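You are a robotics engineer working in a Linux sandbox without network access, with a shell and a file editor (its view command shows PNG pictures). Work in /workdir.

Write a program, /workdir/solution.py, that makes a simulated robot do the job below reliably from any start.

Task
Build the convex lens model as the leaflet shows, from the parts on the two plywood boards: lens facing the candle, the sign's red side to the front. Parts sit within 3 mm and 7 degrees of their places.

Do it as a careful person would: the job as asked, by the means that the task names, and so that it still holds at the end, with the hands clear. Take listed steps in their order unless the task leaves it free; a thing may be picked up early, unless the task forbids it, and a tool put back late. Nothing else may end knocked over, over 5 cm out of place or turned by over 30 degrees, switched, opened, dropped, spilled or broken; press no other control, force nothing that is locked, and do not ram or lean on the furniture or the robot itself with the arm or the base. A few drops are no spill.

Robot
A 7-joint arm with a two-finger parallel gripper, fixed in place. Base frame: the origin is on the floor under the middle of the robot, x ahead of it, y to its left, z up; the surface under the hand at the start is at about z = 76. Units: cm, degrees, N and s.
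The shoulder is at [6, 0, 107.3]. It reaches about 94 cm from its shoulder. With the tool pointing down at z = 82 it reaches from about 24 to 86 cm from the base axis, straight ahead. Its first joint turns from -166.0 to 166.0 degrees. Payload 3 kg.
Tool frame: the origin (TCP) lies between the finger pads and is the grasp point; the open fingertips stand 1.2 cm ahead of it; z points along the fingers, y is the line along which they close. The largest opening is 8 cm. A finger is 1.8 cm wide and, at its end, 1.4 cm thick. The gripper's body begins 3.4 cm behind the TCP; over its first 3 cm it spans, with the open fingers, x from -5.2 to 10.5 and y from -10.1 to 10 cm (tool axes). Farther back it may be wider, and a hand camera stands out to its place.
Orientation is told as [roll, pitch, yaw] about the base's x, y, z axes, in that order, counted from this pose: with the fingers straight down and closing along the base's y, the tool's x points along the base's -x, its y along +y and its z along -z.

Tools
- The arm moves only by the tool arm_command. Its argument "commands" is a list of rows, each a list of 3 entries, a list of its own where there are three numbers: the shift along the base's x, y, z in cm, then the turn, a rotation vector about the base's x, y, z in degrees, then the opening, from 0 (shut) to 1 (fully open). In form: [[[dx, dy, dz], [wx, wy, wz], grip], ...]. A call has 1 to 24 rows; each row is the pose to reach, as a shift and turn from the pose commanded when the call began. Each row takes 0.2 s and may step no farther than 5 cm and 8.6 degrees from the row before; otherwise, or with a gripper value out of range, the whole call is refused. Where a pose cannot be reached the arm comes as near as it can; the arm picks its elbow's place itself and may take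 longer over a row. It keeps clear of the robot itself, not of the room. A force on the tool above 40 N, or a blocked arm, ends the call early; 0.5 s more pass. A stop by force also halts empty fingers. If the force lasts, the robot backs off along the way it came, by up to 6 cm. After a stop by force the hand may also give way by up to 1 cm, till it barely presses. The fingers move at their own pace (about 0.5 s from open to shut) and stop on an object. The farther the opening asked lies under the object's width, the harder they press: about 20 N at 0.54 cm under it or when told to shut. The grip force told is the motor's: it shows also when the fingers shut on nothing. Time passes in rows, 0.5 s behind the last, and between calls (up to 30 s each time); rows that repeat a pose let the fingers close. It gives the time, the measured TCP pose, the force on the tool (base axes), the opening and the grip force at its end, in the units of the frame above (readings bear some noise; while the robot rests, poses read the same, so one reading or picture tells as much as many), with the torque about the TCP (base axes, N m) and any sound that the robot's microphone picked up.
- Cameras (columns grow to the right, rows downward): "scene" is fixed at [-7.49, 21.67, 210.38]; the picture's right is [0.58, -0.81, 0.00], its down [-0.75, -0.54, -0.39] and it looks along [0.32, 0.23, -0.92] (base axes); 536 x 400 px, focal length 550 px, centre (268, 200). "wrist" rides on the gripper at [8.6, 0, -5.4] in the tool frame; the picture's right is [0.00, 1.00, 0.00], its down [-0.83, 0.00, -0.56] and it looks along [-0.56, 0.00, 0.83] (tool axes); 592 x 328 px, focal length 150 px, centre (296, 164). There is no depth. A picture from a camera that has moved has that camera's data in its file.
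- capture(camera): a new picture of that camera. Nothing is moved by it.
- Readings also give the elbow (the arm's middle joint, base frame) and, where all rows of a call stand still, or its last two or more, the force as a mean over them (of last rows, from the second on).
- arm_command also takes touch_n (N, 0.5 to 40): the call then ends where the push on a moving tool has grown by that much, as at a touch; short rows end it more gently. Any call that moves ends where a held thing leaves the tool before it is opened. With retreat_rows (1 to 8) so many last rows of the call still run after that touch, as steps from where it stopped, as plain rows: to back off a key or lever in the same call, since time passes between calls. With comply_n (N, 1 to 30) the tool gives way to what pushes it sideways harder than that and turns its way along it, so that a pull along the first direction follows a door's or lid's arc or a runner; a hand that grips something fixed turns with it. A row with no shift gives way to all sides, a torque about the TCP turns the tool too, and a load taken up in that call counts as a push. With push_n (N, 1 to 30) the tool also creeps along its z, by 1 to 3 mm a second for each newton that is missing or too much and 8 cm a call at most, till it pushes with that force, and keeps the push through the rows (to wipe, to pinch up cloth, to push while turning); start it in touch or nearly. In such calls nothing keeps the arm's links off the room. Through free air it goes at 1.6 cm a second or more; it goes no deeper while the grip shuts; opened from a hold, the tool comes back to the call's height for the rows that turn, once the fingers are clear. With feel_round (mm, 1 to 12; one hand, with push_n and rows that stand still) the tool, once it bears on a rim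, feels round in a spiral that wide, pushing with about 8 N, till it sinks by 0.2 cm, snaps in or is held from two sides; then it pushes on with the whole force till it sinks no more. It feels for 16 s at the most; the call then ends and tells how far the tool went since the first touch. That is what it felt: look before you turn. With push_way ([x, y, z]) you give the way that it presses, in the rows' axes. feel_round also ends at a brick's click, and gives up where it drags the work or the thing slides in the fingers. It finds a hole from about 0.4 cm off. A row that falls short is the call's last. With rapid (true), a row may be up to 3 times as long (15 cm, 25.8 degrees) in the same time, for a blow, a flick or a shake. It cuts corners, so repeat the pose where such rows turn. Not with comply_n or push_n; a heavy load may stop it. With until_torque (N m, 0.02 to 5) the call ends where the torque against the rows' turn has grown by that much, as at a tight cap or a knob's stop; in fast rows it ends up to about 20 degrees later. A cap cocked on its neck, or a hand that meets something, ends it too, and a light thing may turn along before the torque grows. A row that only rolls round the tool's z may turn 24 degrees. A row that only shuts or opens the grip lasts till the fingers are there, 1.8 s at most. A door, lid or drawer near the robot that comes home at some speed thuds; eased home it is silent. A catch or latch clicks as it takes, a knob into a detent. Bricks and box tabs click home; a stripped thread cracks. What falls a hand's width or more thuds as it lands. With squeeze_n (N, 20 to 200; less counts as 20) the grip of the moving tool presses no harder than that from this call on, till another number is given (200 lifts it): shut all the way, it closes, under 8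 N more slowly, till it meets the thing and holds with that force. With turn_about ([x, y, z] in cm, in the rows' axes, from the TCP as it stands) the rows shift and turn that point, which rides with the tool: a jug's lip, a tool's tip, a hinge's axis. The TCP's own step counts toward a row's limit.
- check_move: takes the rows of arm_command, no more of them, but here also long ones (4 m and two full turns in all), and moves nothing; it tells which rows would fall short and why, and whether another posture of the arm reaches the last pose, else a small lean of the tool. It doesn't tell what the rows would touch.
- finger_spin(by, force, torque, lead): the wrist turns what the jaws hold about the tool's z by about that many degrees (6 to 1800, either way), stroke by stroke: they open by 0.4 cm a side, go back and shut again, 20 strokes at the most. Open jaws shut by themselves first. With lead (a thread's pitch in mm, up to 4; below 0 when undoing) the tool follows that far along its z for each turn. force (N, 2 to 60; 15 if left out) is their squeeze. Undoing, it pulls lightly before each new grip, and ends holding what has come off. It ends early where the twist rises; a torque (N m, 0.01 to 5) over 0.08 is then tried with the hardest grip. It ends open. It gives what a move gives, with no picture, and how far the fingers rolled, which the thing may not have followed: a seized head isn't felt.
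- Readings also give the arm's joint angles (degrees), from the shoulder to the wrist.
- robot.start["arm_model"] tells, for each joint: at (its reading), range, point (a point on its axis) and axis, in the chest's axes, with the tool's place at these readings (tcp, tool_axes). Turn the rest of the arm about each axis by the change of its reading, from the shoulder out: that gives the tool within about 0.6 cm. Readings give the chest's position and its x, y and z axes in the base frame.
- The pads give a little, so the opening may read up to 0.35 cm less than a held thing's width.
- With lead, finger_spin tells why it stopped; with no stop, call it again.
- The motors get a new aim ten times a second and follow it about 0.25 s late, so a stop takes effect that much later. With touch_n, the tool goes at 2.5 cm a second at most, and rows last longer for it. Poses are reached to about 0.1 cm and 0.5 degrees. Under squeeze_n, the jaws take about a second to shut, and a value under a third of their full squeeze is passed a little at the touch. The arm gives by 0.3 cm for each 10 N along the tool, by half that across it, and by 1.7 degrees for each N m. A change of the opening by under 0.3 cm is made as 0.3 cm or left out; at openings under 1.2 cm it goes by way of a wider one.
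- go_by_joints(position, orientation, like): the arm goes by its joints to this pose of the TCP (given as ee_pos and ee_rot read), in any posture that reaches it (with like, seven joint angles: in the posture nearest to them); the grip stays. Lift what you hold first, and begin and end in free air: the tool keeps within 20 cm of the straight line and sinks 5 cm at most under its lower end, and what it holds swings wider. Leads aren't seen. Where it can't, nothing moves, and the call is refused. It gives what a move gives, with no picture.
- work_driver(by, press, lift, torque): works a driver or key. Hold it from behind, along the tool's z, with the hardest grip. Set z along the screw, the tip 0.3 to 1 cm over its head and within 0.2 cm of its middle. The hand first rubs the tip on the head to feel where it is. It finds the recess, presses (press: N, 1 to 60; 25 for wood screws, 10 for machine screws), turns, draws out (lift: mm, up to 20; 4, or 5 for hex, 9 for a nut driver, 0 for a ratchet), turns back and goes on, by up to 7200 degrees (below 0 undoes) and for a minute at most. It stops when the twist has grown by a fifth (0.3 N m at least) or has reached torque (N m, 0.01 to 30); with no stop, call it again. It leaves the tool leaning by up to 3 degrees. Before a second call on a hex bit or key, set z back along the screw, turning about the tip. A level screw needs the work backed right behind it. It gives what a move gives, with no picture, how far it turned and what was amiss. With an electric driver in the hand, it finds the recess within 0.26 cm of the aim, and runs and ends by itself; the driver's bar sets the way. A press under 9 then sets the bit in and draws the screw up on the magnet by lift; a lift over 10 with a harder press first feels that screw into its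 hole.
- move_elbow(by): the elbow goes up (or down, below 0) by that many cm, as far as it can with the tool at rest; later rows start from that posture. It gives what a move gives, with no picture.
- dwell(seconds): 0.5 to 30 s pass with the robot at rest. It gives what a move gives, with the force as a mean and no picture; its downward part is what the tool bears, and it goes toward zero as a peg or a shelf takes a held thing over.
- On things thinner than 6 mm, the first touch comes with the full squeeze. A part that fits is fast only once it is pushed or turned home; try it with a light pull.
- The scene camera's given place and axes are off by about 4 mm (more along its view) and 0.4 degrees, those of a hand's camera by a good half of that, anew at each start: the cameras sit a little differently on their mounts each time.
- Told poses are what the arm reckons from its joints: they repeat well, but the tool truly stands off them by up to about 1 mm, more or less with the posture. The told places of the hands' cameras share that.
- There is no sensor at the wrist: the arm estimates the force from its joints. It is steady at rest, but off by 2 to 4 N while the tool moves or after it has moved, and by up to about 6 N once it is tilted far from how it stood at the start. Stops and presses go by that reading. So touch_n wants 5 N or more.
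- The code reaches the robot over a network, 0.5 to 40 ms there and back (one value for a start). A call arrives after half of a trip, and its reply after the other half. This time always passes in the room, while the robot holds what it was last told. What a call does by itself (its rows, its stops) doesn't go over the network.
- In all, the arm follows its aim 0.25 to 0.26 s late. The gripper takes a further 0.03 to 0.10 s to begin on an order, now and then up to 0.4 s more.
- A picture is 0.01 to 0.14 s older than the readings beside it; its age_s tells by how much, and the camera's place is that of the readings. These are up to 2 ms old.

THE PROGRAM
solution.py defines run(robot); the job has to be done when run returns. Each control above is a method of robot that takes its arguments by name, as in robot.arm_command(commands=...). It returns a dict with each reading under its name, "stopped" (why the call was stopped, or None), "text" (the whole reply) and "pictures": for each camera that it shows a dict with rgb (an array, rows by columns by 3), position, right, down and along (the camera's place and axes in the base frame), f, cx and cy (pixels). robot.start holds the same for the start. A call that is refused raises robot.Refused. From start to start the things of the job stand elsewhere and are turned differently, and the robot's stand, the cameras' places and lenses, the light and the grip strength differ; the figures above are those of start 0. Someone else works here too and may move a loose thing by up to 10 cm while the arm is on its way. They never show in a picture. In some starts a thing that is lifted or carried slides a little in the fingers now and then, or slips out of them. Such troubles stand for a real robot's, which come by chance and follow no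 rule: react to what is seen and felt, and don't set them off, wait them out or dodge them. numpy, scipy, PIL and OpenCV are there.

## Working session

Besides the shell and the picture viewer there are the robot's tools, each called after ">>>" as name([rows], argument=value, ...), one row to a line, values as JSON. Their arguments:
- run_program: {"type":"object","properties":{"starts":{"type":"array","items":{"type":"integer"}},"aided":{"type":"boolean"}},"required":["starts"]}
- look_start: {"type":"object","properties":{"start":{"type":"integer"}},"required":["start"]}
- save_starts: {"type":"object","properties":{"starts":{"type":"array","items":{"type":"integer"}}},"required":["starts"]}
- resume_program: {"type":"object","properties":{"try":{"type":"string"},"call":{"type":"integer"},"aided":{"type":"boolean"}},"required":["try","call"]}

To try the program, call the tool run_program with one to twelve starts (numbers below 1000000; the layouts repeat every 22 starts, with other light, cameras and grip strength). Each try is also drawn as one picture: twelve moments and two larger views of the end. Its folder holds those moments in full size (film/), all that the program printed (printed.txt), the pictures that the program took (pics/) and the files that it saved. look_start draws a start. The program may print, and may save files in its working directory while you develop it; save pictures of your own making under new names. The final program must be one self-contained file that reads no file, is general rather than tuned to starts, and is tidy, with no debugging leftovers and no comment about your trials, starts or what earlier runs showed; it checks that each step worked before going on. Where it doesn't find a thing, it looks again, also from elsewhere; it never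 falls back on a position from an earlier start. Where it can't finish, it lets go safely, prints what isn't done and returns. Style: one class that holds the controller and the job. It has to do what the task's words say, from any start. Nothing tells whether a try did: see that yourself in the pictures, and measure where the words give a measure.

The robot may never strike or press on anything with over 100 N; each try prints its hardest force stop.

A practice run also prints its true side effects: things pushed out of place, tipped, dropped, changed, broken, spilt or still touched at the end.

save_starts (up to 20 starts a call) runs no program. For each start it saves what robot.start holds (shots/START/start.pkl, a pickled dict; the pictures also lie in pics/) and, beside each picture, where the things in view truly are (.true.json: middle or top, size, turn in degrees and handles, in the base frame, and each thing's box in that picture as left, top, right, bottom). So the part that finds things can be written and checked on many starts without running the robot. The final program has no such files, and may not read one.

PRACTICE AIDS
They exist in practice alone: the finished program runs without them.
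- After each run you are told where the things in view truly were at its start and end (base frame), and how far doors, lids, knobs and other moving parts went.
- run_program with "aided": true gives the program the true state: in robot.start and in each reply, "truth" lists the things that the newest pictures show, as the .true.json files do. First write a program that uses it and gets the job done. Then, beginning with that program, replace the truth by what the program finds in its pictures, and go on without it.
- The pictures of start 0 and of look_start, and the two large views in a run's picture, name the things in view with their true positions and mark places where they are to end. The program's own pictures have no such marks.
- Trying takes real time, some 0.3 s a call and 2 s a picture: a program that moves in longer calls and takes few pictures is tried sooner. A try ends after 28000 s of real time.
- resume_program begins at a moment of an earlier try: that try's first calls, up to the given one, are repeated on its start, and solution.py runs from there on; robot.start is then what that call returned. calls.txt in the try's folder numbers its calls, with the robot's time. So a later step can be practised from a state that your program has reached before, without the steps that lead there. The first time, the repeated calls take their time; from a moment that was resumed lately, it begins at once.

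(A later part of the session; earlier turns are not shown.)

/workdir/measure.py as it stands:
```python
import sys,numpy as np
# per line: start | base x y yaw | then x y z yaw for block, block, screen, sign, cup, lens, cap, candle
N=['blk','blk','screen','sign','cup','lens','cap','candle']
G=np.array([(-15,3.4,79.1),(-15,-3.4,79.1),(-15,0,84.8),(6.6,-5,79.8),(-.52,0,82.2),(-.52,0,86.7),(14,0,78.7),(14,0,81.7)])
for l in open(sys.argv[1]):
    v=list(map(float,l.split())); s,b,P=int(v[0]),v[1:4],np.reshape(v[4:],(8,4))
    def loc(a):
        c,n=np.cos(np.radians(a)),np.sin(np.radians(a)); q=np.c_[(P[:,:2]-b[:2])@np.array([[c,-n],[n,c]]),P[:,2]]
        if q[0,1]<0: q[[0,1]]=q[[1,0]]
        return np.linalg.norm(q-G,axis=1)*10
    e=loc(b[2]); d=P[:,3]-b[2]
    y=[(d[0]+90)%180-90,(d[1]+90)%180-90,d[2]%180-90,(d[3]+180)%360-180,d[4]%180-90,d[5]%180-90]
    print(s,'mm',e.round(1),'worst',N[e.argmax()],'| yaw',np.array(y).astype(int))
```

>>> run_program(starts=[2011,2012,2013,2014,2015,2016,2017,2018,2019,2020,2021])

```text
start 2011: the program ran to its end; ended at 802 s after 363 calls; force stops 0; side effects: none; picture: runs/047_start2011/film.png
truly, at the start (base frame, cm): lens model base middle [42.2, 53.5, 77.8], turned -46.0 degrees; slotted block middle [13.4, 82.5, 79.2], turned -73.0 degrees; slotted block middle [17.3, 67.3, 79.2], turned -41.0 degrees; white screen board middle [24.0, 82.2, 82.1], turned -53.0 degrees; red title sign middle [19.7, 79.0, 78.9], turned -53.0 degrees; slit paper cup middle [74.3, 27.0, 81.4], turned -80.0 degrees; round glass lens middle [58.8, 28.8, 78.9], turned -132.0 degrees; green bottle cap middle [55.4, 30.8, 78.5], turned 65.0 degrees; yellow candle middle [65.1, 22.3, 80.0], turned 138.0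 degrees
truly, at the end (base frame, cm): lens model base middle [42.2, 53.5, 77.8], turned -46.0 degrees; slotted block middle [34.3, 66.6, 79.1], turned 133.0 degrees; slotted block middle [29.3, 61.9, 79.1], turned -47.0 degrees; white screen board middle [31.8, 64.3, 84.8], turned -136.0 degrees; red title sign middle [43.3, 45.3, 79.8], turned -46.0 degrees; slit paper cup middle [42.0, 53.8, 82.2], turned -136.0 degrees; round glass lens middle [42.1, 53.8, 86.7], turned 44.0 degrees; green bottle cap middle [52.0, 43.5, 78.7], turned -44.0 degrees; yellow candle middle [52.1, 43.6, 81.7], turned 94.0 degrees
truly, parts that move: lighter trigger slides from 0 (shut) to 8 (open) mm: -0 at the start, -0 to -0 on the way, -0 at the end; matchbox tray slides from 0 (shut) to 98 (open) mm: 0 at the start, 0 to 0 on the way, 0 at the end
The model is built.

start 2012: the program ran to its end; ended at 821 s after 366 calls; force stops 0; side effects: none; picture: runs/047_start2012/film.png
truly, at the start (base frame, cm): lens model base middle [43.3, 65.0, 77.8], turned -47.0 degrees; slotted block middle [6.4, 76.4, 79.2], turned -173.0 degrees; slotted block middle [11.4, 69.3, 77.2], turned 57.0 degrees; white screen board middle [17.7, 86.3, 82.1], turned -37.0 degrees; red title sign middle [14.5, 82.0, 78.9], turned -37.0 degrees; slit paper cup middle [59.8, 41.3, 81.4], turned 64.0 degrees; round glass lens middle [52.8, 32.8, 78.9], turned -130.0 degrees; green bottle cap middle [70.3, 38.6, 77.5], turned 141.0 degrees; yellow candle middle [59.3, 26.5, 80.0], turned 140.0 degrees; lens parts board middle [58.6, 33.6, 76.8], turned -40.0 degrees; lens model leaflet middle [71.1, 65.8, 90.8], turned -49.0 degrees
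truly, at the end (base frame, cm): lens model base middle [43.3, 65.0, 77.8], turned -47.0 degrees; slotted block middle [35.4, 78.2, 79.1], turned 133.0 degrees; slotted block middle [30.5, 73.6, 79.1], turned 133.0 degrees; white screen board middle [32.9, 75.9, 84.8], turned -137.0 degrees; red title sign middle [44.2, 56.8, 79.8], turned -47.0 degrees; slit paper cup middle [42.9, 65.3, 82.2], turned -136.0 degrees; round glass lens middle [42.8, 65.4, 86.7], turned -132.0 degrees; green bottle cap middle [52.9, 54.8, 78.7], turned 107.0 degrees; yellow candle middle [52.9, 54.8, 81.7], turned 35.0 degrees
truly, parts that move: lighter trigger slides from 0 (shut) to 8 (open) mm: -0 at the start, -0 to -0 on the way, -0 at the end
The model is built.

start 2013: the program ran to its end; ended at 776 s after 364 calls; force stops 0; side effects: none; picture: runs/047_start2013/film.png
truly, at the start (base frame, cm): lens model base middle [32.4, 49.2, 77.8], turned -52.0 degrees; slotted block middle [18.8, 68.2, 79.2], turned -25.0 degrees; slotted block middle [2.3, 75.7, 79.2], turned -27.0 degrees; white screen board middle [14.3, 76.3, 82.1], turned -41.0 degrees; red title sign middle [10.8, 72.3, 78.9], turned -41.0 degrees; slit paper cup middle [63.1, 30.6, 80.8], turned -159.0 degrees; round glass lens middle [48.2, 24.7, 78.9], turned -144.0 degrees; green bottle cap middle [55.7, 21.2, 78.5], turned 43.0 degrees; yellow candle middle [52.9, 17.0, 80.0], turned 126.0 degrees; lens model leaflet middle [66.6, 55.4, 90.8], turned -47.0 degrees; lens parts board middle [54.0, 24.0, 76.8], turned -54.0 degrees
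truly, at the end (base frame, cm): lens model base middle [32.4, 49.2, 77.8], turned -52.0 degrees; slotted block middle [26.0, 63.1, 79.1], turned 127.0 degrees; slotted block middle [20.6, 59.0, 79.1], turned -53.0 degrees; white screen board middle [23.2, 61.0, 84.8], turned 37.0 degrees; red title sign middle [32.3, 40.9, 79.8], turned -52.0 degrees; slit paper cup middle [32.2, 49.5, 82.2], turned 37.0 degrees; round glass lens middle [32.3, 49.5, 86.7], turned -142.0 degrees; green bottle cap middle [41.0, 38.1, 78.7], turned 18.0 degrees; yellow candle middle [41.0, 38.1, 81.7], turned 117.0 degrees
truly, parts that move: lighter trigger slides from 0 (shut) to 8 (open) mm: -0 at the start, -0 to -0 on the way, -0 at the end; matchbox tray slides from 0 (shut) to 98 (open) mm: 0 at the start, 0 to 0 on the way, 0 at the end
Trouble: the cup doesn't go into its place
Trouble: the candle doesn't go into its place
The model is built.

start 2014: the program ran to its end; ended at 800 s after 365 calls; force stops 0; side effects: none; picture: runs/047_start2014/film.png
truly, at the start (base frame, cm): lens model base middle [28.8, 51.6, 77.8], turned -44.0 degrees; slotted block middle [7.5, 65.7, 77.2], turned -37.0 degrees; slotted block middle [-0.3, 66.6, 79.2], turned -53.0 degrees; white screen board middle [4.7, 81.1, 82.1], turned -44.0 degrees; red title sign middle [1.0, 77.3, 78.9], turned -44.0 degrees; slit paper cup middle [50.7, 37.4, 81.4], turned 17.0 degrees; round glass lens middle [42.5, 27.3, 78.9], turned -129.0 degrees; green bottle cap middle [34.9, 24.0, 77.5], turned 137.0 degrees; yellow candle middle [49.0, 21.1, 80.0], turned 141.0 degrees; screen parts board middle [0.7, 76.9, 76.8], turned -44.0 degrees
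truly, at the end (base frame, cm): lens model base middle [28.8, 51.6, 77.8], turned -44.0 degrees; slotted block middle [20.5, 64.5, 79.1], turned 136.0 degrees; slotted block middle [15.7, 59.6, 79.1], turned -43.0 degrees; white screen board middle [18.2, 62.2, 84.8], turned -134.0 degrees; red title sign middle [30.0, 43.3, 79.8], turned -44.0 degrees; slit paper cup middle [28.5, 51.9, 82.2], turned 45.0 degrees; round glass lens middle [28.4, 51.9, 86.7], turned 45.0 degrees; green bottle cap middle [38.8, 41.8, 78.7], turned -172.0 degrees; yellow candle middle [38.8, 41.8, 81.7], turned -138.0 degrees
truly, parts that move: lighter trigger slides from 0 (shut) to 8 (open) mm: -0 at the start, -0 to -0 on the way, -0 at the end; matchbox tray slides from 0 (shut) to 98 (open) mm: 0 at the start, 0 to 0 on the way, 0 at the end
Trouble: the screen doesn't go into its place
The model is built.

start 2015: the program ran to its end; ended at 840 s after 369 calls; force stops 0; side effects: none; picture: runs/047_start2015/film.png
truly, at the start (base frame, cm): lens model base middle [32.2, 55.4, 77.8], turned -60.0 degrees; slotted block middle [10.5, 68.2, 79.2], turned -46.0 degrees; slotted block middle [17.5, 77.4, 77.2], turned 129.0 degrees; white screen board middle [9.0, 78.8, 82.1], turned -52.0 degrees; red title sign middle [4.8, 75.6, 78.9], turned -52.0 degrees; slit paper cup middle [60.4, 32.3, 81.4], turned 13.0 degrees; round glass lens middle [46.0, 27.6, 78.9], turned -127.0 degrees; green bottle cap middle [53.9, 25.4, 78.5], turned 145.0 degrees; yellow candle middle [52.7, 21.7, 80.0], turned 143.0 degrees; screen parts board middle [4.4, 75.3, 76.8], turned -52.0 degrees
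truly, at the end (base frame, cm): lens model base middle [32.2, 55.4, 77.8], turned -60.0 degrees; slotted block middle [27.8, 70.2, 79.1], turned 121.0 degrees; slotted block middle [21.9, 66.7, 79.1], turned 121.0 degrees; white screen board middle [24.8, 68.3, 84.8], turned 30.0 degrees; red title sign middle [31.2, 47.2, 79.8], turned -60.0 degrees; slit paper cup middle [32.1, 55.9, 82.2], turned 30.0 degrees; round glass lens middle [32.0, 55.9, 86.7], turned -150.0 degrees; green bottle cap middle [39.3, 43.3, 78.7], turned 52.0 degrees; yellow candle middle [39.3, 43.3, 81.7], turned 147.0 degrees
truly, parts that move: lighter trigger slides from 0 (shut) to 8 (open) mm: -0 at the start, -0 to -0 on the way, -0 at the end; matchbox tray slides from 0 (shut) to 98 (open) mm: 0 at the start, 0 to 0 on the way, 0 at the end
The model is built.

start 2016: the program ran to its end; ended at 641 s after 285 calls; force stops 0; side effects: none; picture: runs/047_start2016/film.png
truly, at the start (base frame, cm): lens model base middle [47.4, 57.4, 77.8], turned -34.0 degrees; slotted block middle [28.6, 73.4, 79.2], turned 132.0 degrees; slotted block middle [11.2, 79.5, 79.2], turned -111.0 degrees; white screen board middle [23.7, 81.3, 82.1], turned -39.0 degrees; red title sign middle [20.4, 77.2, 78.9], turned -39.0 degrees; slit paper cup middle [66.7, 37.6, 81.4], turned -62.0 degrees; round glass lens middle [58.3, 29.9, 78.9], turned -139.0 degrees; green bottle cap middle [70.1, 25.6, 78.5], turned -144.0 degrees; yellow candle middle [63.7, 22.7, 80.0], turned 131.0 degrees
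truly, at the end (base frame, cm): lens model base middle [47.4, 57.4, 77.8], turned -34.0 degrees; slotted block middle [33.1, 63.0, 79.1], turned -33.0 degrees; slotted block middle [36.9, 68.6, 79.1], turned -33.0 degrees; white screen board middle [35.0, 65.8, 84.8], turned -124.0 degrees; red title sign middle [50.0, 49.5, 79.8], turned -34.0 degrees; slit paper cup middle [47.1, 57.6, 82.2], turned -124.0 degrees; round glass lens middle [47.0, 57.7, 86.7], turned 47.0 degrees; green bottle cap middle [59.1, 49.5, 78.7], turned 31.0 degrees; yellow candle middle [59.1, 49.6, 81.7], turned 33.0 degrees; lens parts board middle [64.2, 29.7, 76.8], turned -49.0 degrees
truly, parts that move: lighter trigger slides from 0 (shut) to 8 (open) mm: -0 at the start, -0 to -0 on the way, -0 at the end; matchbox tray slides from 0 (shut) to 98 (open) mm: 0 at the start, 0 to 0 on the way, 0 at the end
The model is built.

start 2017: the program ran to its end; ended at 793 s after 354 calls; force stops 0; side effects: none; picture: runs/047_start2017/film.png
truly, at the start (base frame, cm): lens model base middle [40.5, 56.9, 77.8], turned -44.0 degrees; slotted block middle [8.9, 79.5, 79.2], turned -112.0 degrees; slotted block middle [18.4, 68.9, 79.2], turned -168.0 degrees; white screen board middle [20.1, 79.5, 82.1], turned -43.0 degrees; red title sign middle [16.5, 75.6, 78.9], turned -43.0 degrees; slit paper cup middle [61.5, 42.9, 81.4], turned 133.0 degrees; round glass lens middle [55.6, 32.5, 78.9], turned -133.0 degrees; green bottle cap middle [75.0, 34.5, 77.7], turned 81.0 degrees; yellow candle middle [61.8, 25.9, 80.0], turned 137.0 degrees; screen parts board middle [16.1, 75.2, 76.8], turned -43.0 degrees
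truly, at the end (base frame, cm): lens model base middle [40.5, 56.9, 77.8], turned -44.0 degrees; slotted block middle [27.3, 65.0, 79.1], turned -45.0 degrees; slotted block middle [32.1, 69.8, 79.1], turned 135.0 degrees; white screen board middle [29.7, 67.4, 84.8], turned -135.0 degrees; red title sign middle [41.7, 48.8, 79.8], turned -44.0 degrees; slit paper cup middle [40.1, 57.2, 82.2], turned 45.0 degrees; round glass lens middle [40.1, 57.3, 86.7], turned 46.0 degrees; green bottle cap middle [50.5, 47.1, 78.7], turned 60.0 degrees; yellow candle middle [50.5, 47.1, 81.7], turned 67.0 degrees
truly, parts that move: lighter trigger slides from 0 (shut) to 8 (open) mm: -0 at the start, -0 to -0 on the way, -0 at the end
The model is built.

start 2018: the program ran to its end; ended at 671 s after 319 calls; force stops 0; side effects: none; picture: runs/047_start2018/film.png
truly, at the start (base frame, cm): lens model base middle [47.5, 50.7, 77.8], turned -40.0 degrees; slotted block middle [15.0, 75.0, 79.2], turned -156.0 degrees; slotted block middle [24.2, 70.1, 79.2], turned 74.0 degrees; white screen board middle [31.0, 77.7, 82.1], turned -45.0 degrees; red title sign middle [27.3, 74.0, 78.9], turned -45.0 degrees; slit paper cup middle [67.9, 34.4, 81.4], turned 24.0 degrees; round glass lens middle [63.4, 23.4, 78.9], turned -122.0 degrees; green bottle cap middle [72.1, 24.9, 78.5], turned -34.0 degrees; yellow candle middle [70.6, 18.0, 80.0], turned 148.0 degrees; screen parts board middle [26.9, 73.6, 76.8], turned -45.0 degrees
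truly, at the end (base frame, cm): lens model base middle [47.5, 50.7, 77.8], turned -40.0 degrees; slotted block middle [38.2, 62.9, 79.1], turned 139.0 degrees; slotted block middle [33.8, 57.8, 79.1], turned 139.0 degrees; white screen board middle [36.1, 60.4, 84.8], turned -131.0 degrees; red title sign middle [49.3, 42.5, 79.8], turned -40.0 degrees; slit paper cup middle [47.1, 51.1, 82.2], turned 50.0 degrees; round glass lens middle [47.0, 51.2, 86.7], turned 50.0 degrees; green bottle cap middle [58.3, 41.7, 78.7], turned -8.0 degrees; yellow candle middle [58.3, 41.8, 81.7], turned -143.0 degrees
truly, parts that move: lighter trigger slides from 0 (shut) to 8 (open) mm: -0 at the start, -0 to -0 on the way, -0 at the end; matchbox tray slides from 0 (shut) to 98 (open) mm: 0 at the start, 0 to 0 on the way, 0 at the end
The model is built.

start 2019: the program ran to its end; ended at 749 s after 341 calls; force stops 0; side effects: none; picture: runs/047_start2019/film.png
truly, at the start (base frame, cm): lens model base middle [24.2, 48.6, 77.8], turned 149.0 degrees; slotted block middle [-6.7, 67.9, 77.2], turned 106.0 degrees; slotted block middle [1.2, 74.1, 79.2], turned 85.0 degrees; white screen board middle [8.5, 79.0, 82.1], turned -43.0 degrees; red title sign middle [4.9, 75.1, 78.9], turned -43.0 degrees; slit paper cup middle [49.1, 36.3, 81.4], turned -139.0 degrees; round glass lens middle [43.1, 28.7, 78.9], turned -136.0 degrees; green bottle cap middle [59.5, 27.7, 78.5], turned 52.0 degrees; yellow candle middle [48.9, 21.7, 80.0], turned 134.0 degrees; lens parts board middle [49.0, 28.8, 76.8], turned -46.0 degrees; lens model leaflet middle [58.3, 55.8, 90.8], turned -50.0 degrees
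truly, at the end (base frame, cm): lens model base middle [24.2, 48.6, 77.8], turned 149.0 degrees; slotted block middle [35.3, 38.0, 79.1], turned -32.0 degrees; slotted block middle [38.9, 43.8, 79.1], turned -32.0 degrees; white screen board middle [37.0, 40.8, 84.8], turned -122.0 degrees; red title sign middle [21.2, 56.3, 79.8], turned 149.0 degrees; slit paper cup middle [24.7, 48.3, 82.2], turned -121.0 degrees; round glass lens middle [24.6, 48.3, 86.7], turned 58.0 degrees; green bottle cap middle [12.2, 55.7, 78.7], turned -125.0 degrees; yellow candle middle [12.1, 55.6, 81.7], turned -1.0 degrees
truly, parts that move: lighter trigger slides from 0 (shut) to 8 (open) mm: -0 at the start, -0 to -0 on the way, -0 at the end; matchbox tray slides from 0 (shut) to 98 (open) mm: 0 at the start, 0 to 0 on the way, 0 at the end
The model is built.

start 2020: the program ran to its end; ended at 740 s after 320 calls; force stops 0; side effects: none; picture: runs/047_start2020/film.png
truly, at the start (base frame, cm): lens model base middle [44.3, 60.6, 77.8], turned -59.0 degrees; slotted block middle [7.5, 80.2, 79.2], turned -61.0 degrees; slotted block middle [24.7, 74.2, 79.2], turned -27.0 degrees; white screen board middle [23.8, 83.9, 82.1], turned -44.0 degrees; red title sign middle [20.1, 80.1, 78.9], turned -44.0 degrees; slit paper cup middle [65.5, 40.8, 81.4], turned -180.0 degrees; round glass lens middle [56.7, 33.5, 78.9], turned -140.0 degrees; green bottle cap middle [75.3, 35.6, 77.6], turned 132.0 degrees; yellow candle middle [62.0, 26.2, 80.0], turned 130.0 degrees
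truly, at the end (base frame, cm): lens model base middle [44.3, 60.6, 77.8], turned -59.0 degrees; slotted block middle [33.7, 71.7, 79.1], turned -60.0 degrees; slotted block middle [39.6, 75.2, 79.1], turned -60.0 degrees; white screen board middle [36.7, 73.3, 84.8], turned -150.0 degrees; red title sign middle [43.4, 52.3, 79.8], turned -59.0 degrees; slit paper cup middle [43.9, 61.0, 82.2], turned 31.0 degrees; round glass lens middle [44.1, 60.9, 86.7], turned 40.0 degrees; green bottle cap middle [51.5, 48.6, 78.7], turned -54.0 degrees; yellow candle middle [51.5, 48.6, 81.7], turned -173.0 degrees; screen parts board middle [19.7, 79.7, 76.8], turned -44.0 degrees
truly, parts that move: lighter trigger slides from 0 (shut) to 8 (open) mm: -0 at the start, -0 to -0 on the way, -0 at the end; matchbox tray slides from 0 (shut) to 98 (open) mm: 0 at the start, 0 to 0 on the way, 0 at the end
The model is built.

start 2021: the program ran to its end; ended at 729 s after 338 calls; force stops 0; side effects: none; picture: runs/047_start2021/film.png
truly, at the start (base frame, cm): lens model base middle [30.4, 42.8, 77.8], turned -45.0 degrees; slotted block middle [1.6, 70.4, 79.2], turned 158.0 degrees; slotted block middle [-1.8, 59.7, 77.2], turned 80.0 degrees; white screen board middle [13.9, 69.9, 82.1], turned -45.0 degrees; red title sign middle [10.1, 66.2, 78.9], turned -45.0 degrees; slit paper cup middle [53.9, 30.0, 81.4], turned -62.0 degrees; round glass lens middle [46.9, 21.8, 78.9], turned -140.0 degrees; green bottle cap middle [57.5, 21.3, 78.5], turned -129.0 degrees; yellow candle middle [52.2, 14.5, 80.0], turned 130.0 degrees; screen parts board middle [9.7, 65.8, 76.8], turned -45.0 degrees
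truly, at the end (base frame, cm): lens model base middle [30.4, 42.8, 77.8], turned -45.0 degrees; slotted block middle [17.3, 51.0, 79.1], turned 135.0 degrees; slotted block middle [22.1, 55.8, 79.1], turned 134.0 degrees; white screen board middle [19.9, 53.2, 84.8], turned -135.0 degrees; red title sign middle [31.6, 34.6, 79.8], turned -44.0 degrees; slit paper cup middle [30.1, 43.2, 82.2], turned -135.0 degrees; round glass lens middle [30.2, 43.2, 86.7], turned -135.0 degrees; green bottle cap middle [40.3, 33.0, 78.7], turned 175.0 degrees; yellow candle middle [40.3, 33.0, 81.7], turned -145.0 degrees
truly, parts that move: lighter trigger slides from 0 (shut) to 8 (open) mm: -0 at the start, -0 to -0 on the way, -0 at the end; matchbox tray slides from 0 (shut) to 98 (open) mm: 0 at the start, 0 to 0 on the way, 0 at the end
The model is built.
```

```bash
cd /workdir && cp solution.py final2.py && cat > e047.txt <<'E'
2011 42.2 53.5 -46 34.3 66.6 79.1 133 29.3 61.9 79.1 -47 31.8 64.3 84.8 -136 43.3 45.3 79.8 -46 42.0 53.8 82.2 -136 42.1 53.8 86.7 44 52.0 43.5 78.7 -44 52.1 43.6 81.7 94
2012 43.3 65.0 -47 35.4 78.2 79.1 133 30.5 73.6 79.1 133 32.9 75.9 84.8 -137 44.2 56.8 79.8 -47 42.9 65.3 82.2 -136 42.8 65.4 86.7 -132 52.9 54.8 78.7 107 52.9 54.8 81.7 35
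2013 32.4 49.2 -52 26.0 63.1 79.1 127 20.6 59.0 79.1 -53 23.2 61.0 84.8 37 32.3 40.9 79.8 -52 32.2 49.5 82.2 37 32.3 49.5 86.7 -142 41.0 38.1 78.7 18 41.0 38.1 81.7 117
2014 28.8 51.6 -44 20.5 64.5 79.1 136 15.7 59.6 79.1 -43 18.2 62.2 84.8 -134 30.0 43.3 79.8 -44 28.5 51.9 82.2 45 28.4 51.9 86.7 45 38.8 41.8 78.7 -172 38.8 41.8 81.7 -138
2015 32.2 55.4 -60 27.8 70.2 79.1 121 21.9 66.7 79.1 121 24.8 68.3 84.8 30 31.2 47.2 79.8 -60 32.1 55.9 82.2 30 32.0 55.9 86.7 -150 39.3 43.3 78.7 52 39.3 43.3 81.7 147
2016 47.4 57.4 -34 33.1 63.0 79.1 -33 36.9 68.6 79.1 -33 35.0 65.8 84.8 -124 50.0 49.5 79.8 -34 47.1 57.6 82.2 -124 47.0 57.7 86.7 47 59.1 49.5 78.7 31 59.1 49.6 81.7 33
2017 40.5 56.9 -44 27.3 65.0 79.1 -45 32.1 69.8 79.1 135 29.7 67.4 84.8 -135 41.7 48.8 79.8 -44 40.1 57.2 82.2 45 40.1 57.3 86.7 46 50.5 47.1 78.7 60 50.5 47.1 81.7 67
2018 47.5 50.7 -40 38.2 62.9 79.1 139 33.8 57.8 79.1 139 36.1 60.4 84.8 -131 49.3 42.5 79.8 -40 47.1 51.1 82.2 50 47.0 51.2 86.7 50 58.3 41.7 78.7 -8 58.3 41.8 81.7 -143
2019 24.2 48.6 149 35.3 38.0 79.1 -32 38.9 43.8 79.1 -32 37.0 40.8 84.8 -122 21.2 56.3 79.8 149 24.7 48.3 82.2 -121 24.6 48.3 86.7 58 12.2 55.7 78.7 -125 12.1 55.6 81.7 -1
2020 44.3 60.6 -59 33.7 71.7 79.1 -60 39.6 75.2 79.1 -60 36.7 73.3 84.8 -150 43.4 52.3 79.8 -59 43.9 61.0 82.2 31 44.1 60.9 86.7 40 51.5 48.6 78.7 -54 51.5 48.6 81.7 -173
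2021 30.4 42.8 -45 17.3 51.0 79.1 135 22.1 55.8 79.1 134 19.9 53.2 84.8 -135 31.6 34.6 79.8 -44 30.1 43.2 82.2 -135 30.2 43.2 86.7 -135 40.3 33.0 78.7 175 40.3 33.0 81.7 -145
E
python measure.py e047.txt; tail -n 4 runs/047_start2016/calls.txt runs/047_start2020/calls.txt
cat > probe.py <<'E'
def run(robot):
    for camera in ("wrist", "scene"):
        for t in robot.capture(camera=camera).get("truth") or []:
            if t["name"] == "round glass lens":
                print({k: v for k, v in t.items() if k != "box"})
                return
E
```

```text
2011 mm [0.9 0.4 0.2 1.1 1.8 2.7 1.  2.4] worst lens | yaw [-1 -1  0  0  0  0]
2012 mm [1.8 1.  1.8 0.7 0.9 1.5 0.6 0.6] worst screen | yaw [0 0 0 0 1 5]
2013 mm [1.6 1.4 0.4 2.2 1.6 2.5 0.7 0.7] worst lens | yaw [-1 -1 -1  0 -1  0]
2014 mm [1.3 0.6 2.6 1.4 1.  0.7 1.  1. ] worst screen | yaw [ 0  1  0  0 -1 -1]
2015 mm [1.9 1.4 1.3 0.3 1.7 0.8 1.  1. ] worst blk | yaw [1 1 0 0 0 0]
2016 mm [0.3 0.5 0.4 1.  1.6 0.3 1.2 1. ] worst cup | yaw [ 1  1  0  0  0 -9]
2017 mm [0.4 1.3 0.8 1.1 0.7 0.5 1.  1. ] worst blk | yaw [-1 -1 -1  0 -1  0]
2018 mm [0.5 0.7 1.1 1.3 0.7 1.9 0.8 1.2] worst lens | yaw [-1 -1 -1  0  0  0]
2019 mm [0.4 0.9 0.9 0.8 0.6 0.6 1.1 2.3] worst candle | yaw [-1 -1 -1  0  0 -1]
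2020 mm [1.1 0.4 2.  0.7 1.4 1.6 0.1 0.1] worst screen | yaw [-1 -1 -1  0  0  9]
2021 mm [1.  0.9 2.3 0.7 0.8 1.7 1.  1. ] worst screen | yaw [ 0 -1  0  1  0  0]
==> runs/047_start2016/calls.txt <==
282 633.9 s capture
283 640.7 s arm_command
284 641.5 s move_elbow
285 641.5 s capture

==> runs/047_start2020/calls.txt <==
317 732.8 s move_elbow
318 732.8 s capture
319 739.7 s arm_command
320 739.7 s capture
```

```bash
cd /workdir && cp probe.py solution.py
```

```text
(no output)
```

>>> resume_program(try="047_start2016", call=285, aided=true)

```text
start 2016: the program ran to its end; ended at 642 s after 1 calls; force stops 0; side effects: none; picture: runs/048_start2016/film.png
truly, at the start (base frame, cm): lens model base middle [47.4, 57.4, 77.8], turned -34.0 degrees; slotted block middle [28.6, 73.4, 79.2], turned 132.0 degrees; slotted block middle [11.2, 79.5, 79.2], turned -111.0 degrees; white screen board middle [23.7, 81.3, 82.1], turned -39.0 degrees; red title sign middle [20.4, 77.2, 78.9], turned -39.0 degrees; slit paper cup middle [66.7, 37.6, 81.4], turned -62.0 degrees; round glass lens middle [58.3, 29.9, 78.9], turned -139.0 degrees; green bottle cap middle [70.1, 25.6, 78.5], turned -144.0 degrees; yellow candle middle [63.7, 22.7, 80.0], turned 131.0 degrees
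truly, at the end (base frame, cm): lens model base middle [47.4, 57.4, 77.8], turned -34.0 degrees; slotted block middle [33.1, 63.0, 79.1], turned -33.0 degrees; slotted block middle [36.9, 68.6, 79.1], turned -33.0 degrees; white screen board middle [35.0, 65.8, 84.8], turned -124.0 degrees; red title sign middle [50.0, 49.5, 79.8], turned -34.0 degrees; slit paper cup middle [47.1, 57.6, 82.2], turned -124.0 degrees; round glass lens middle [47.0, 57.7, 86.7], turned 47.0 degrees; green bottle cap middle [59.1, 49.5, 78.7], turned 31.0 degrees; yellow candle middle [59.1, 49.6, 81.7], turned 33.0 degrees; lens parts board middle [64.2, 29.7, 76.8], turned -49.0 degrees
truly, parts that move: lighter trigger slides from 0 (shut) to 8 (open) mm: -0 at the start, -0 to -0 on the way, -0 at the end; matchbox tray slides from 0 (shut) to 98 (open) mm: 0 at the start, 0 to 0 on the way, 0 at the end
{'name': 'round glass lens', 'centre': [47.0, 57.7, 86.7], 'size': [5.0, 5.0, 0.8], 'yaw': 47.0, 'tilt': 85, 'foot_top_z': [83.3, 90.1]}
```

>>> resume_program(try="047_start2020", call=320, aided=true)

```text
start 2020: the program ran to its end; ended at 740 s after 1 calls; force stops 0; side effects: none; picture: runs/049_start2020/film.png
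truly, at the start (base frame, cm): lens model base middle [44.3, 60.6, 77.8], turned -59.0 degrees; slotted block middle [7.5, 80.2, 79.2], turned -61.0 degrees; slotted block middle [24.7, 74.2, 79.2], turned -27.0 degrees; white screen board middle [23.8, 83.9, 82.1], turned -44.0 degrees; red title sign middle [20.1, 80.1, 78.9], turned -44.0 degrees; slit paper cup middle [65.5, 40.8, 81.4], turned -180.0 degrees; round glass lens middle [56.7, 33.5, 78.9], turned -140.0 degrees; green bottle cap middle [75.3, 35.6, 77.6], turned 132.0 degrees; yellow candle middle [62.0, 26.2, 80.0], turned 130.0 degrees
truly, at the end (base frame, cm): lens model base middle [44.3, 60.6, 77.8], turned -59.0 degrees; slotted block middle [33.7, 71.7, 79.1], turned -60.0 degrees; slotted block middle [39.6, 75.2, 79.1], turned -60.0 degrees; white screen board middle [36.7, 73.3, 84.8], turned -150.0 degrees; red title sign middle [43.4, 52.3, 79.8], turned -59.0 degrees; slit paper cup middle [43.9, 61.0, 82.2], turned 31.0 degrees; round glass lens middle [44.1, 60.9, 86.7], turned 40.0 degrees; green bottle cap middle [51.5, 48.6, 78.7], turned -54.0 degrees; yellow candle middle [51.5, 48.6, 81.7], turned -173.0 degrees; screen parts board middle [19.7, 79.7, 76.8], turned -44.0 degrees
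truly, parts that move: lighter trigger slides from 0 (shut) to 8 (open) mm: -0 at the start, -0 to -0 on the way, -0 at the end
{'name': 'round glass lens', 'centre': [44.1, 60.9, 86.7], 'size': [5.0, 5.0, 0.8], 'yaw': 40.0, 'tilt': 95, 'foot_top_z': [83.3, 90.1]}
```

```bash
cd /workdir && cp final2.py solution.py && cmp solution.py main.py && echo restored
```

```text
restored
```

>>> run_program(starts=[2022,2023,2024,2025,2026,2027,2028,2029,2030,2031,2032])

```text
start 2022: the program ran to its end; ended at 777 s after 359 calls; force stops 0; side effects: none; picture: runs/050_start2022/film.png
truly, at the start (base frame, cm): lens model base middle [58.4, 16.1, 77.8], turned -88.0 degrees; slotted block middle [53.6, 47.2, 79.2], turned -116.0 degrees; slotted block middle [61.1, 58.6, 77.2], turned 177.0 degrees; white screen board middle [63.2, 46.2, 82.1], turned -92.0 degrees; red title sign middle [57.9, 46.4, 78.9], turned -92.0 degrees; slit paper cup middle [63.7, -19.3, 81.4], turned -151.0 degrees; round glass lens middle [52.5, -11.0, 78.9], turned -176.0 degrees; green bottle cap middle [49.2, -16.1, 78.5], turned 48.0 degrees; yellow candle middle [52.6, -20.0, 80.0], turned 94.0 degrees
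truly, at the end (base frame, cm): lens model base middle [58.4, 16.1, 77.8], turned -88.0 degrees; slotted block middle [61.2, 31.3, 79.1], turned -87.0 degrees; slotted block middle [54.4, 30.9, 79.1], turned -87.0 degrees; white screen board middle [57.9, 31.1, 84.8], turned 3.0 degrees; red title sign middle [53.7, 9.4, 79.8], turned -88.0 degrees; slit paper cup middle [58.3, 16.7, 82.2], turned 2.0 degrees; round glass lens middle [58.4, 16.7, 86.7], turned -178.0 degrees; green bottle cap middle [58.9, 2.2, 78.7], turned 127.0 degrees; yellow candle middle [58.9, 2.2, 81.7], turned -29.0 degrees
truly, parts that move: lighter trigger slides from 0 (shut) to 8 (open) mm: -0 at the start, -0 to -0 on the way, -0 at the end; matchbox tray slides from 0 (shut) to 98 (open) mm: 0 at the start, 0 to 0 on the way, 0 at the end
Trouble: the candle doesn't go into its place
The model is built.

start 2023: the program ran to its end; ended at 689 s after 329 calls; force stops 0; side effects: none; picture: runs/050_start2023/film.png
truly, at the start (base frame, cm): lens model base middle [35.2, 53.1, 77.8], turned -36.0 degrees; slotted block middle [3.5, 64.2, 79.2], turned 140.0 degrees; slotted block middle [8.7, 58.9, 77.2], turned 24.0 degrees; white screen board middle [6.3, 74.3, 82.1], turned -44.0 degrees; red title sign middle [2.6, 70.5, 78.9], turned -44.0 degrees; slit paper cup middle [51.6, 31.4, 81.4], turned 18.0 degrees; round glass lens middle [44.7, 22.4, 78.9], turned -139.0 degrees; green bottle cap middle [62.4, 24.3, 77.7], turned -95.0 degrees; yellow candle middle [50.2, 15.2, 80.0], turned 131.0 degrees; screen parts board middle [2.3, 70.1, 76.8], turned -44.0 degrees
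truly, at the end (base frame, cm): lens model base middle [35.2, 53.1, 77.8], turned -36.0 degrees; slotted block middle [21.0, 59.1, 79.1], turned -35.0 degrees; slotted block middle [25.0, 64.6, 79.1], turned -35.0 degrees; white screen board middle [23.1, 61.9, 84.8], turned -125.0 degrees; red title sign middle [37.6, 45.2, 79.8], turned -36.0 degrees; slit paper cup middle [34.7, 53.5, 82.2], turned 54.0 degrees; round glass lens middle [34.6, 53.4, 86.7], turned 55.0 degrees; green bottle cap middle [46.5, 44.9, 78.7], turned -31.0 degrees; yellow candle middle [46.5, 44.9, 81.7], turned 154.0 degrees; lens parts board middle [50.6, 22.3, 76.8], turned -49.0 degrees
truly, parts that move: lighter trigger slides from 0 (shut) to 8 (open) mm: -0 at the start, -0 to -0 on the way, -0 at the end; matchbox tray slides from 0 (shut) to 98 (open) mm: 0 at the start, 0 to 0 on the way, 0 at the end
The model is built.

start 2024: the program ran to its end; ended at 772 s after 355 calls; force stops 0; side effects: none; picture: runs/050_start2024/film.png
truly, at the start (base frame, cm): lens model base middle [38.5, 55.5, 77.8], turned -45.0 degrees; slotted block middle [8.1, 67.2, 79.2], turned 156.0 degrees; slotted block middle [26.5, 77.8, 77.2], turned -127.0 degrees; white screen board middle [15.8, 79.3, 82.1], turned -45.0 degrees; red title sign middle [12.0, 75.5, 78.9], turned -45.0 degrees; slit paper cup middle [56.0, 38.9, 81.4], turned -136.0 degrees; round glass lens middle [51.4, 30.6, 78.9], turned -143.0 degrees; green bottle cap middle [64.7, 24.0, 78.5], turned 9.0 degrees; yellow candle middle [56.4, 23.0, 80.0], turned 127.0 degrees; lens parts board middle [57.3, 30.0, 76.8], turned -53.0 degrees
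truly, at the end (base frame, cm): lens model base middle [38.5, 55.5, 77.8], turned -45.0 degrees; slotted block middle [30.3, 68.5, 79.1], turned 136.0 degrees; slotted block middle [25.5, 63.7, 79.1], turned -44.0 degrees; white screen board middle [27.9, 66.1, 84.8], turned -135.0 degrees; red title sign middle [39.8, 47.4, 79.8], turned -45.0 degrees; slit paper cup middle [38.2, 55.8, 82.2], turned -135.0 degrees; round glass lens middle [38.1, 55.8, 86.7], turned 46.0 degrees; green bottle cap middle [48.4, 45.6, 78.7], turned -42.0 degrees; yellow candle middle [48.4, 45.6, 81.7], turned 166.0 degrees
truly, parts that move: lighter trigger slides from 0 (shut) to 8 (open) mm: -0 at the start, -0 to -0 on the way, -0 at the end
The model is built.

start 2025: the program ran to its end; ended at 927 s after 439 calls; force stops 0; side effects: none; picture: runs/050_start2025/film.png
truly, at the start (base frame, cm): lens model base middle [29.6, 45.8, 77.8], turned -48.0 degrees; slotted block middle [6.4, 84.6, 77.2], turned 97.0 degrees; slotted block middle [18.2, 70.1, 77.2], turned -58.0 degrees; white screen board middle [11.2, 72.0, 82.1], turned -66.0 degrees; red title sign middle [6.3, 69.9, 78.9], turned -66.0 degrees; slit paper cup middle [60.9, 16.9, 80.8], turned -163.0 degrees; round glass lens middle [45.4, 23.4, 78.9], turned -135.0 degrees; green bottle cap middle [48.4, 19.9, 78.5], turned -105.0 degrees; yellow candle middle [51.3, 16.6, 80.0], turned 135.0 degrees; screen parts board middle [5.9, 69.7, 76.8], turned -66.0 degrees
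truly, at the end (base frame, cm): lens model base middle [29.6, 45.8, 77.8], turned -48.0 degrees; slotted block middle [22.2, 59.3, 79.1], turned -49.0 degrees; slotted block middle [17.1, 54.7, 79.1], turned -49.0 degrees; white screen board middle [19.6, 57.0, 84.8], turned -139.0 degrees; red title sign middle [30.3, 37.6, 79.8], turned -48.0 degrees; slit paper cup middle [29.2, 46.2, 82.2], turned 42.0 degrees; round glass lens middle [29.1, 46.3, 86.7], turned -138.0 degrees; green bottle cap middle [39.0, 35.5, 78.7], turned -33.0 degrees; yellow candle middle [39.0, 35.5, 81.7], turned 27.0 degrees
truly, parts that move: lighter trigger slides from 0 (shut) to 8 (open) mm: -0 at the start, -0 to -0 on the way, -0 at the end; matchbox tray slides from 0 (shut) to 98 (open) mm: 0 at the start, 0 to 0 on the way, 0 at the end
The model is built.

start 2026: the program ran to its end; ended at 726 s after 330 calls; force stops 0; side effects: none; picture: runs/050_start2026/film.png
truly, at the start (base frame, cm): lens model base middle [35.9, 62.4, 77.8], turned -42.0 degrees; slotted block middle [-3.4, 82.9, 77.2], turned -105.0 degrees; slotted block middle [8.8, 72.5, 79.2], turned -45.0 degrees; white screen board middle [14.3, 83.0, 82.1], turned -45.0 degrees; red title sign middle [10.6, 79.2, 78.9], turned -45.0 degrees; slit paper cup middle [58.2, 44.1, 81.4], turned 40.0 degrees; round glass lens middle [51.5, 39.0, 78.9], turned -140.0 degrees; green bottle cap middle [51.2, 32.7, 78.5], turned 170.0 degrees; yellow candle middle [56.9, 31.8, 80.0], turned 130.0 degrees
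truly, at the end (base frame, cm): lens model base middle [35.9, 62.4, 77.8], turned -42.0 degrees; slotted block middle [22.5, 70.0, 79.1], turned 136.0 degrees; slotted block middle [27.1, 75.0, 79.1], turned -44.0 degrees; white screen board middle [24.9, 72.6, 84.8], turned -133.0 degrees; red title sign middle [37.3, 54.2, 79.8], turned -42.0 degrees; slit paper cup middle [35.4, 62.8, 82.2], turned 48.0 degrees; round glass lens middle [35.6, 62.7, 86.7], turned 57.0 degrees; green bottle cap middle [46.3, 53.0, 78.7], turned -3.0 degrees; yellow candle middle [46.3, 53.0, 81.7], turned 128.0 degrees
truly, parts that move: lighter trigger slides from 0 (shut) to 8 (open) mm: -0 at the start, -0 to -0 on the way, -0 at the end; matchbox tray slides from 0 (shut) to 98 (open) mm: 0 at the start, 0 to 0 on the way, 0 at the end
The model is built.

start 2027: the program ran to its end; ended at 740 s after 335 calls; force stops 0; side effects: none; picture: runs/050_start2027/film.png
truly, at the start (base frame, cm): lens model base middle [35.0, 51.2, 77.8], turned -32.0 degrees; slotted block middle [1.1, 73.5, 79.2], turned -95.0 degrees; slotted block middle [10.9, 84.5, 79.2], turned 10.0 degrees; white screen board middle [16.8, 77.4, 82.1], turned -45.0 degrees; red title sign middle [13.0, 73.6, 78.9], turned -45.0 degrees; slit paper cup middle [59.8, 32.0, 81.4], turned 94.0 degrees; round glass lens middle [50.1, 24.8, 78.9], turned -122.0 degrees; green bottle cap middle [54.8, 13.9, 77.5], turned -25.0 degrees; yellow candle middle [57.4, 19.5, 80.0], turned 148.0 degrees; lens parts board middle [55.8, 26.4, 76.8], turned -32.0 degrees
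truly, at the end (base frame, cm): lens model base middle [35.0, 51.2, 77.8], turned -32.0 degrees; slotted block middle [24.1, 62.1, 79.1], turned -32.0 degrees; slotted block middle [20.5, 56.4, 79.1], turned 149.0 degrees; white screen board middle [22.3, 59.3, 84.8], turned 58.0 degrees; red title sign middle [37.9, 43.5, 79.8], turned -32.0 degrees; slit paper cup middle [34.6, 51.5, 82.2], turned 58.0 degrees; round glass lens middle [34.6, 51.4, 86.7], turned 58.0 degrees; green bottle cap middle [46.9, 43.7, 78.7], turned -3.0 degrees; yellow candle middle [46.8, 43.8, 81.7], turned -27.0 degrees
truly, parts that move: lighter trigger slides from 0 (shut) to 8 (open) mm: -0 at the start, -0 to -0 on the way, -0 at the end; matchbox tray slides from 0 (shut) to 98 (open) mm: 0 at the start, 0 to 0 on the way, 0 at the end
The model is built.

start 2028: the program ran to its end; ended at 673 s after 307 calls; force stops 0; side effects: none; picture: runs/050_start2028/film.png
truly, at the start (base frame, cm): lens model base middle [42.6, 50.6, 77.8], turned -41.0 degrees; slotted block middle [17.6, 76.4, 79.2], turned -64.0 degrees; slotted block middle [12.5, 72.8, 79.2], turned 127.0 degrees; white screen board middle [20.6, 76.5, 82.1], turned -58.0 degrees; red title sign middle [16.1, 73.7, 78.9], turned -58.0 degrees; slit paper cup middle [64.5, 33.7, 81.4], turned 46.0 degrees; round glass lens middle [58.3, 28.0, 78.9], turned -134.0 degrees; green bottle cap middle [72.6, 29.9, 78.5], turned -152.0 degrees; yellow candle middle [64.3, 21.3, 80.0], turned 136.0 degrees
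truly, at the end (base frame, cm): lens model base middle [42.6, 50.6, 77.8], turned -41.0 degrees; slotted block middle [29.1, 57.8, 79.1], turned 140.0 degrees; slotted block middle [33.5, 63.0, 79.1], turned 140.0 degrees; white screen board middle [31.3, 60.5, 84.8], turned -131.0 degrees; red title sign middle [44.2, 42.4, 79.8], turned -41.0 degrees; slit paper cup middle [42.2, 51.1, 82.2], turned 49.0 degrees; round glass lens middle [42.2, 51.0, 86.7], turned 49.0 degrees; green bottle cap middle [53.1, 41.4, 78.7], turned -149.0 degrees; yellow candle middle [53.1, 41.5, 81.7], turned 24.0 degrees
truly, parts that move: lighter trigger slides from 0 (shut) to 8 (open) mm: -0 at the start, -0 to -0 on the way, -0 at the end; matchbox tray slides from 0 (shut) to 98 (open) mm: 0 at the start, 0 to 0 on the way, 0 at the end
The model is built.

start 2029: the program ran to its end; ended at 799 s after 375 calls; force stops 0; side effects: none; picture: runs/050_start2029/film.png
truly, at the start (base frame, cm): lens model base middle [29.9, 62.5, 77.8], turned -48.0 degrees; slotted block middle [-6.2, 76.0, 79.2], turned -4.0 degrees; slotted block middle [6.1, 72.8, 79.2], turned -166.0 degrees; white screen board middle [6.5, 84.0, 82.1], turned -40.0 degrees; red title sign middle [3.0, 79.9, 78.9], turned -40.0 degrees; slit paper cup middle [56.5, 32.9, 81.4], turned -38.0 degrees; round glass lens middle [42.4, 30.8, 78.9], turned -140.0 degrees; green bottle cap middle [37.9, 32.2, 78.5], turned 5.0 degrees; yellow candle middle [47.6, 23.5, 80.0], turned 130.0 degrees; lens parts board middle [48.3, 30.5, 76.8], turned -50.0 degrees; lens model leaflet middle [63.6, 60.2, 90.8], turned -50.0 degrees
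truly, at the end (base frame, cm): lens model base middle [29.9, 62.5, 77.8], turned -48.0 degrees; slotted block middle [17.4, 71.4, 79.1], turned 133.0 degrees; slotted block middle [22.4, 76.0, 79.1], turned -47.0 degrees; white screen board middle [20.0, 73.5, 84.8], turned -138.0 degrees; red title sign middle [30.6, 54.3, 79.8], turned -48.0 degrees; slit paper cup middle [29.6, 63.0, 82.2], turned 42.0 degrees; round glass lens middle [29.6, 63.1, 86.7], turned 42.0 degrees; green bottle cap middle [39.2, 52.2, 78.7], turned -15.0 degrees; yellow candle middle [39.2, 52.2, 81.7], turned 40.0 degrees
truly, parts that move: lighter trigger slides from 0 (shut) to 8 (open) mm: -0 at the start, -0 to -0 on the way, -0 at the end
The model is built.

start 2030: the program ran to its end; ended at 698 s after 316 calls; force stops 0; side effects: none; picture: runs/050_start2030/film.png
truly, at the start (base frame, cm): lens model base middle [40.7, 49.6, 77.8], turned 161.0 degrees; slotted block middle [22.3, 69.8, 79.2], turned -108.0 degrees; slotted block middle [10.4, 70.8, 79.2], turned -20.0 degrees; white screen board middle [20.0, 80.7, 82.1], turned -45.0 degrees; red title sign middle [16.3, 77.0, 78.9], turned -45.0 degrees; slit paper cup middle [66.5, 34.5, 81.4], turned 40.0 degrees; round glass lens middle [59.8, 29.5, 78.9], turned -140.0 degrees; green bottle cap middle [61.7, 25.0, 78.5], turned 166.0 degrees; yellow candle middle [65.1, 22.2, 80.0], turned 130.0 degrees; lens parts board middle [65.7, 29.3, 76.8], turned -50.0 degrees
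truly, at the end (base frame, cm): lens model base middle [40.7, 49.6, 77.8], turned 161.0 degrees; slotted block middle [53.7, 41.5, 79.1], turned -20.0 degrees; slotted block middle [56.0, 48.0, 79.1], turned 160.0 degrees; white screen board middle [54.7, 44.8, 84.8], turned -109.0 degrees; red title sign middle [36.0, 56.5, 79.8], turned 161.0 degrees; slit paper cup middle [41.0, 49.6, 82.2], turned 71.0 degrees; round glass lens middle [41.0, 49.6, 86.7], turned 71.0 degrees; green bottle cap middle [27.5, 54.2, 78.7], turned 116.0 degrees; yellow candle middle [27.5, 54.2, 81.7], turned 134.0 degrees
truly, parts that move: lighter trigger slides from 0 (shut) to 8 (open) mm: -0 at the start, -0 to -0 on the way, -0 at the end; matchbox tray slides from 0 (shut) to 98 (open) mm: 0 at the start, 0 to 0 on the way, 0 at the end
Trouble: things have moved round the first block
The model is built.

start 2031: the program ran to its end; ended at 1016 s after 445 calls; force stops 0; side effects: none; picture: runs/050_start2031/film.png
truly, at the start (base frame, cm): lens model base middle [38.7, 55.1, 77.8], turned -57.0 degrees; slotted block middle [3.8, 79.2, 79.2], turned 23.0 degrees; slotted block middle [22.8, 76.4, 77.2], turned 9.0 degrees; white screen board middle [12.6, 77.4, 82.1], turned -40.0 degrees; red title sign middle [9.2, 73.4, 78.9], turned -40.0 degrees; slit paper cup middle [59.7, 32.8, 81.4], turned 10.0 degrees; round glass lens middle [50.8, 27.4, 78.9], turned -147.0 degrees; green bottle cap middle [59.8, 15.5, 77.6], turned 59.0 degrees; yellow candle middle [55.2, 19.5, 80.0], turned 123.0 degrees; lens parts board middle [56.6, 26.4, 76.8], turned -57.0 degrees
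truly, at the end (base frame, cm): lens model base middle [38.7, 55.1, 77.8], turned -57.0 degrees; slotted block middle [33.4, 69.5, 79.1], turned 122.0 degrees; slotted block middle [27.7, 65.8, 79.1], turned 122.0 degrees; white screen board middle [30.7, 67.6, 84.8], turned 32.0 degrees; red title sign middle [38.1, 46.9, 79.8], turned -57.0 degrees; slit paper cup middle [38.5, 55.5, 82.2], turned 33.0 degrees; round glass lens middle [38.5, 55.6, 86.7], turned 24.0 degrees; green bottle cap middle [46.4, 43.4, 78.7], turned 157.0 degrees; yellow candle middle [46.4, 43.4, 81.7], turned -87.0 degrees
truly, parts that move: lighter trigger slides from 0 (shut) to 8 (open) mm: -0 at the start, -0 to -0 on the way, -0 at the end; matchbox tray slides from 0 (shut) to 98 (open) mm: 0 at the start, 0 to 0 on the way, 0 at the end
Trouble: things have moved round the first block
Trouble: the arm stopped on its way: stopped in row 13: the held thing left the tool; the commanded pose is now the measured one
The model is built.

start 2032: the program ran to its end; ended at 722 s after 343 calls; force stops 0; side effects: none; picture: runs/050_start2032/film.png
truly, at the start (base frame, cm): lens model base middle [38.4, 48.2, 77.8], turned -34.0 degrees; slotted block middle [4.3, 64.0, 79.2], turned -44.0 degrees; slotted block middle [10.0, 52.2, 77.2], turned -110.0 degrees; white screen board middle [9.9, 69.7, 82.1], turned -44.0 degrees; red title sign middle [6.2, 65.9, 78.9], turned -44.0 degrees; slit paper cup middle [59.5, 27.1, 81.4], turned -10.0 degrees; round glass lens middle [51.5, 21.2, 78.9], turned -145.0 degrees; green bottle cap middle [61.0, 16.9, 78.5], turned 125.0 degrees; yellow candle middle [56.1, 13.5, 80.0], turned 125.0 degrees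; lens parts board middle [57.3, 20.5, 76.8], turned -55.0 degrees; lens model leaflet middle [66.8, 53.9, 90.8], turned -45.0 degrees
truly, at the end (base frame, cm): lens model base middle [38.4, 48.2, 77.8], turned -34.0 degrees; slotted block middle [24.1, 53.8, 79.1], turned 145.0 degrees; slotted block middle [27.9, 59.4, 79.1], turned -34.0 degrees; white screen board middle [26.0, 56.6, 84.8], turned -124.0 degrees; red title sign middle [41.0, 40.2, 79.8], turned -34.0 degrees; slit paper cup middle [38.0, 48.5, 82.2], turned 56.0 degrees; round glass lens middle [38.0, 48.5, 86.7], turned 57.0 degrees; green bottle cap middle [50.0, 40.4, 78.7], turned 113.0 degrees; yellow candle middle [50.0, 40.5, 81.7], turned 21.0 degrees
truly, parts that move: lighter trigger slides from 0 (shut) to 8 (open) mm: -0 at the start, -0 to -0 on the way, -0 at the end; matchbox tray slides from 0 (shut) to 98 (open) mm: 0 at the start, 0 to 0 on the way, 0 at the end
The model is built.
```

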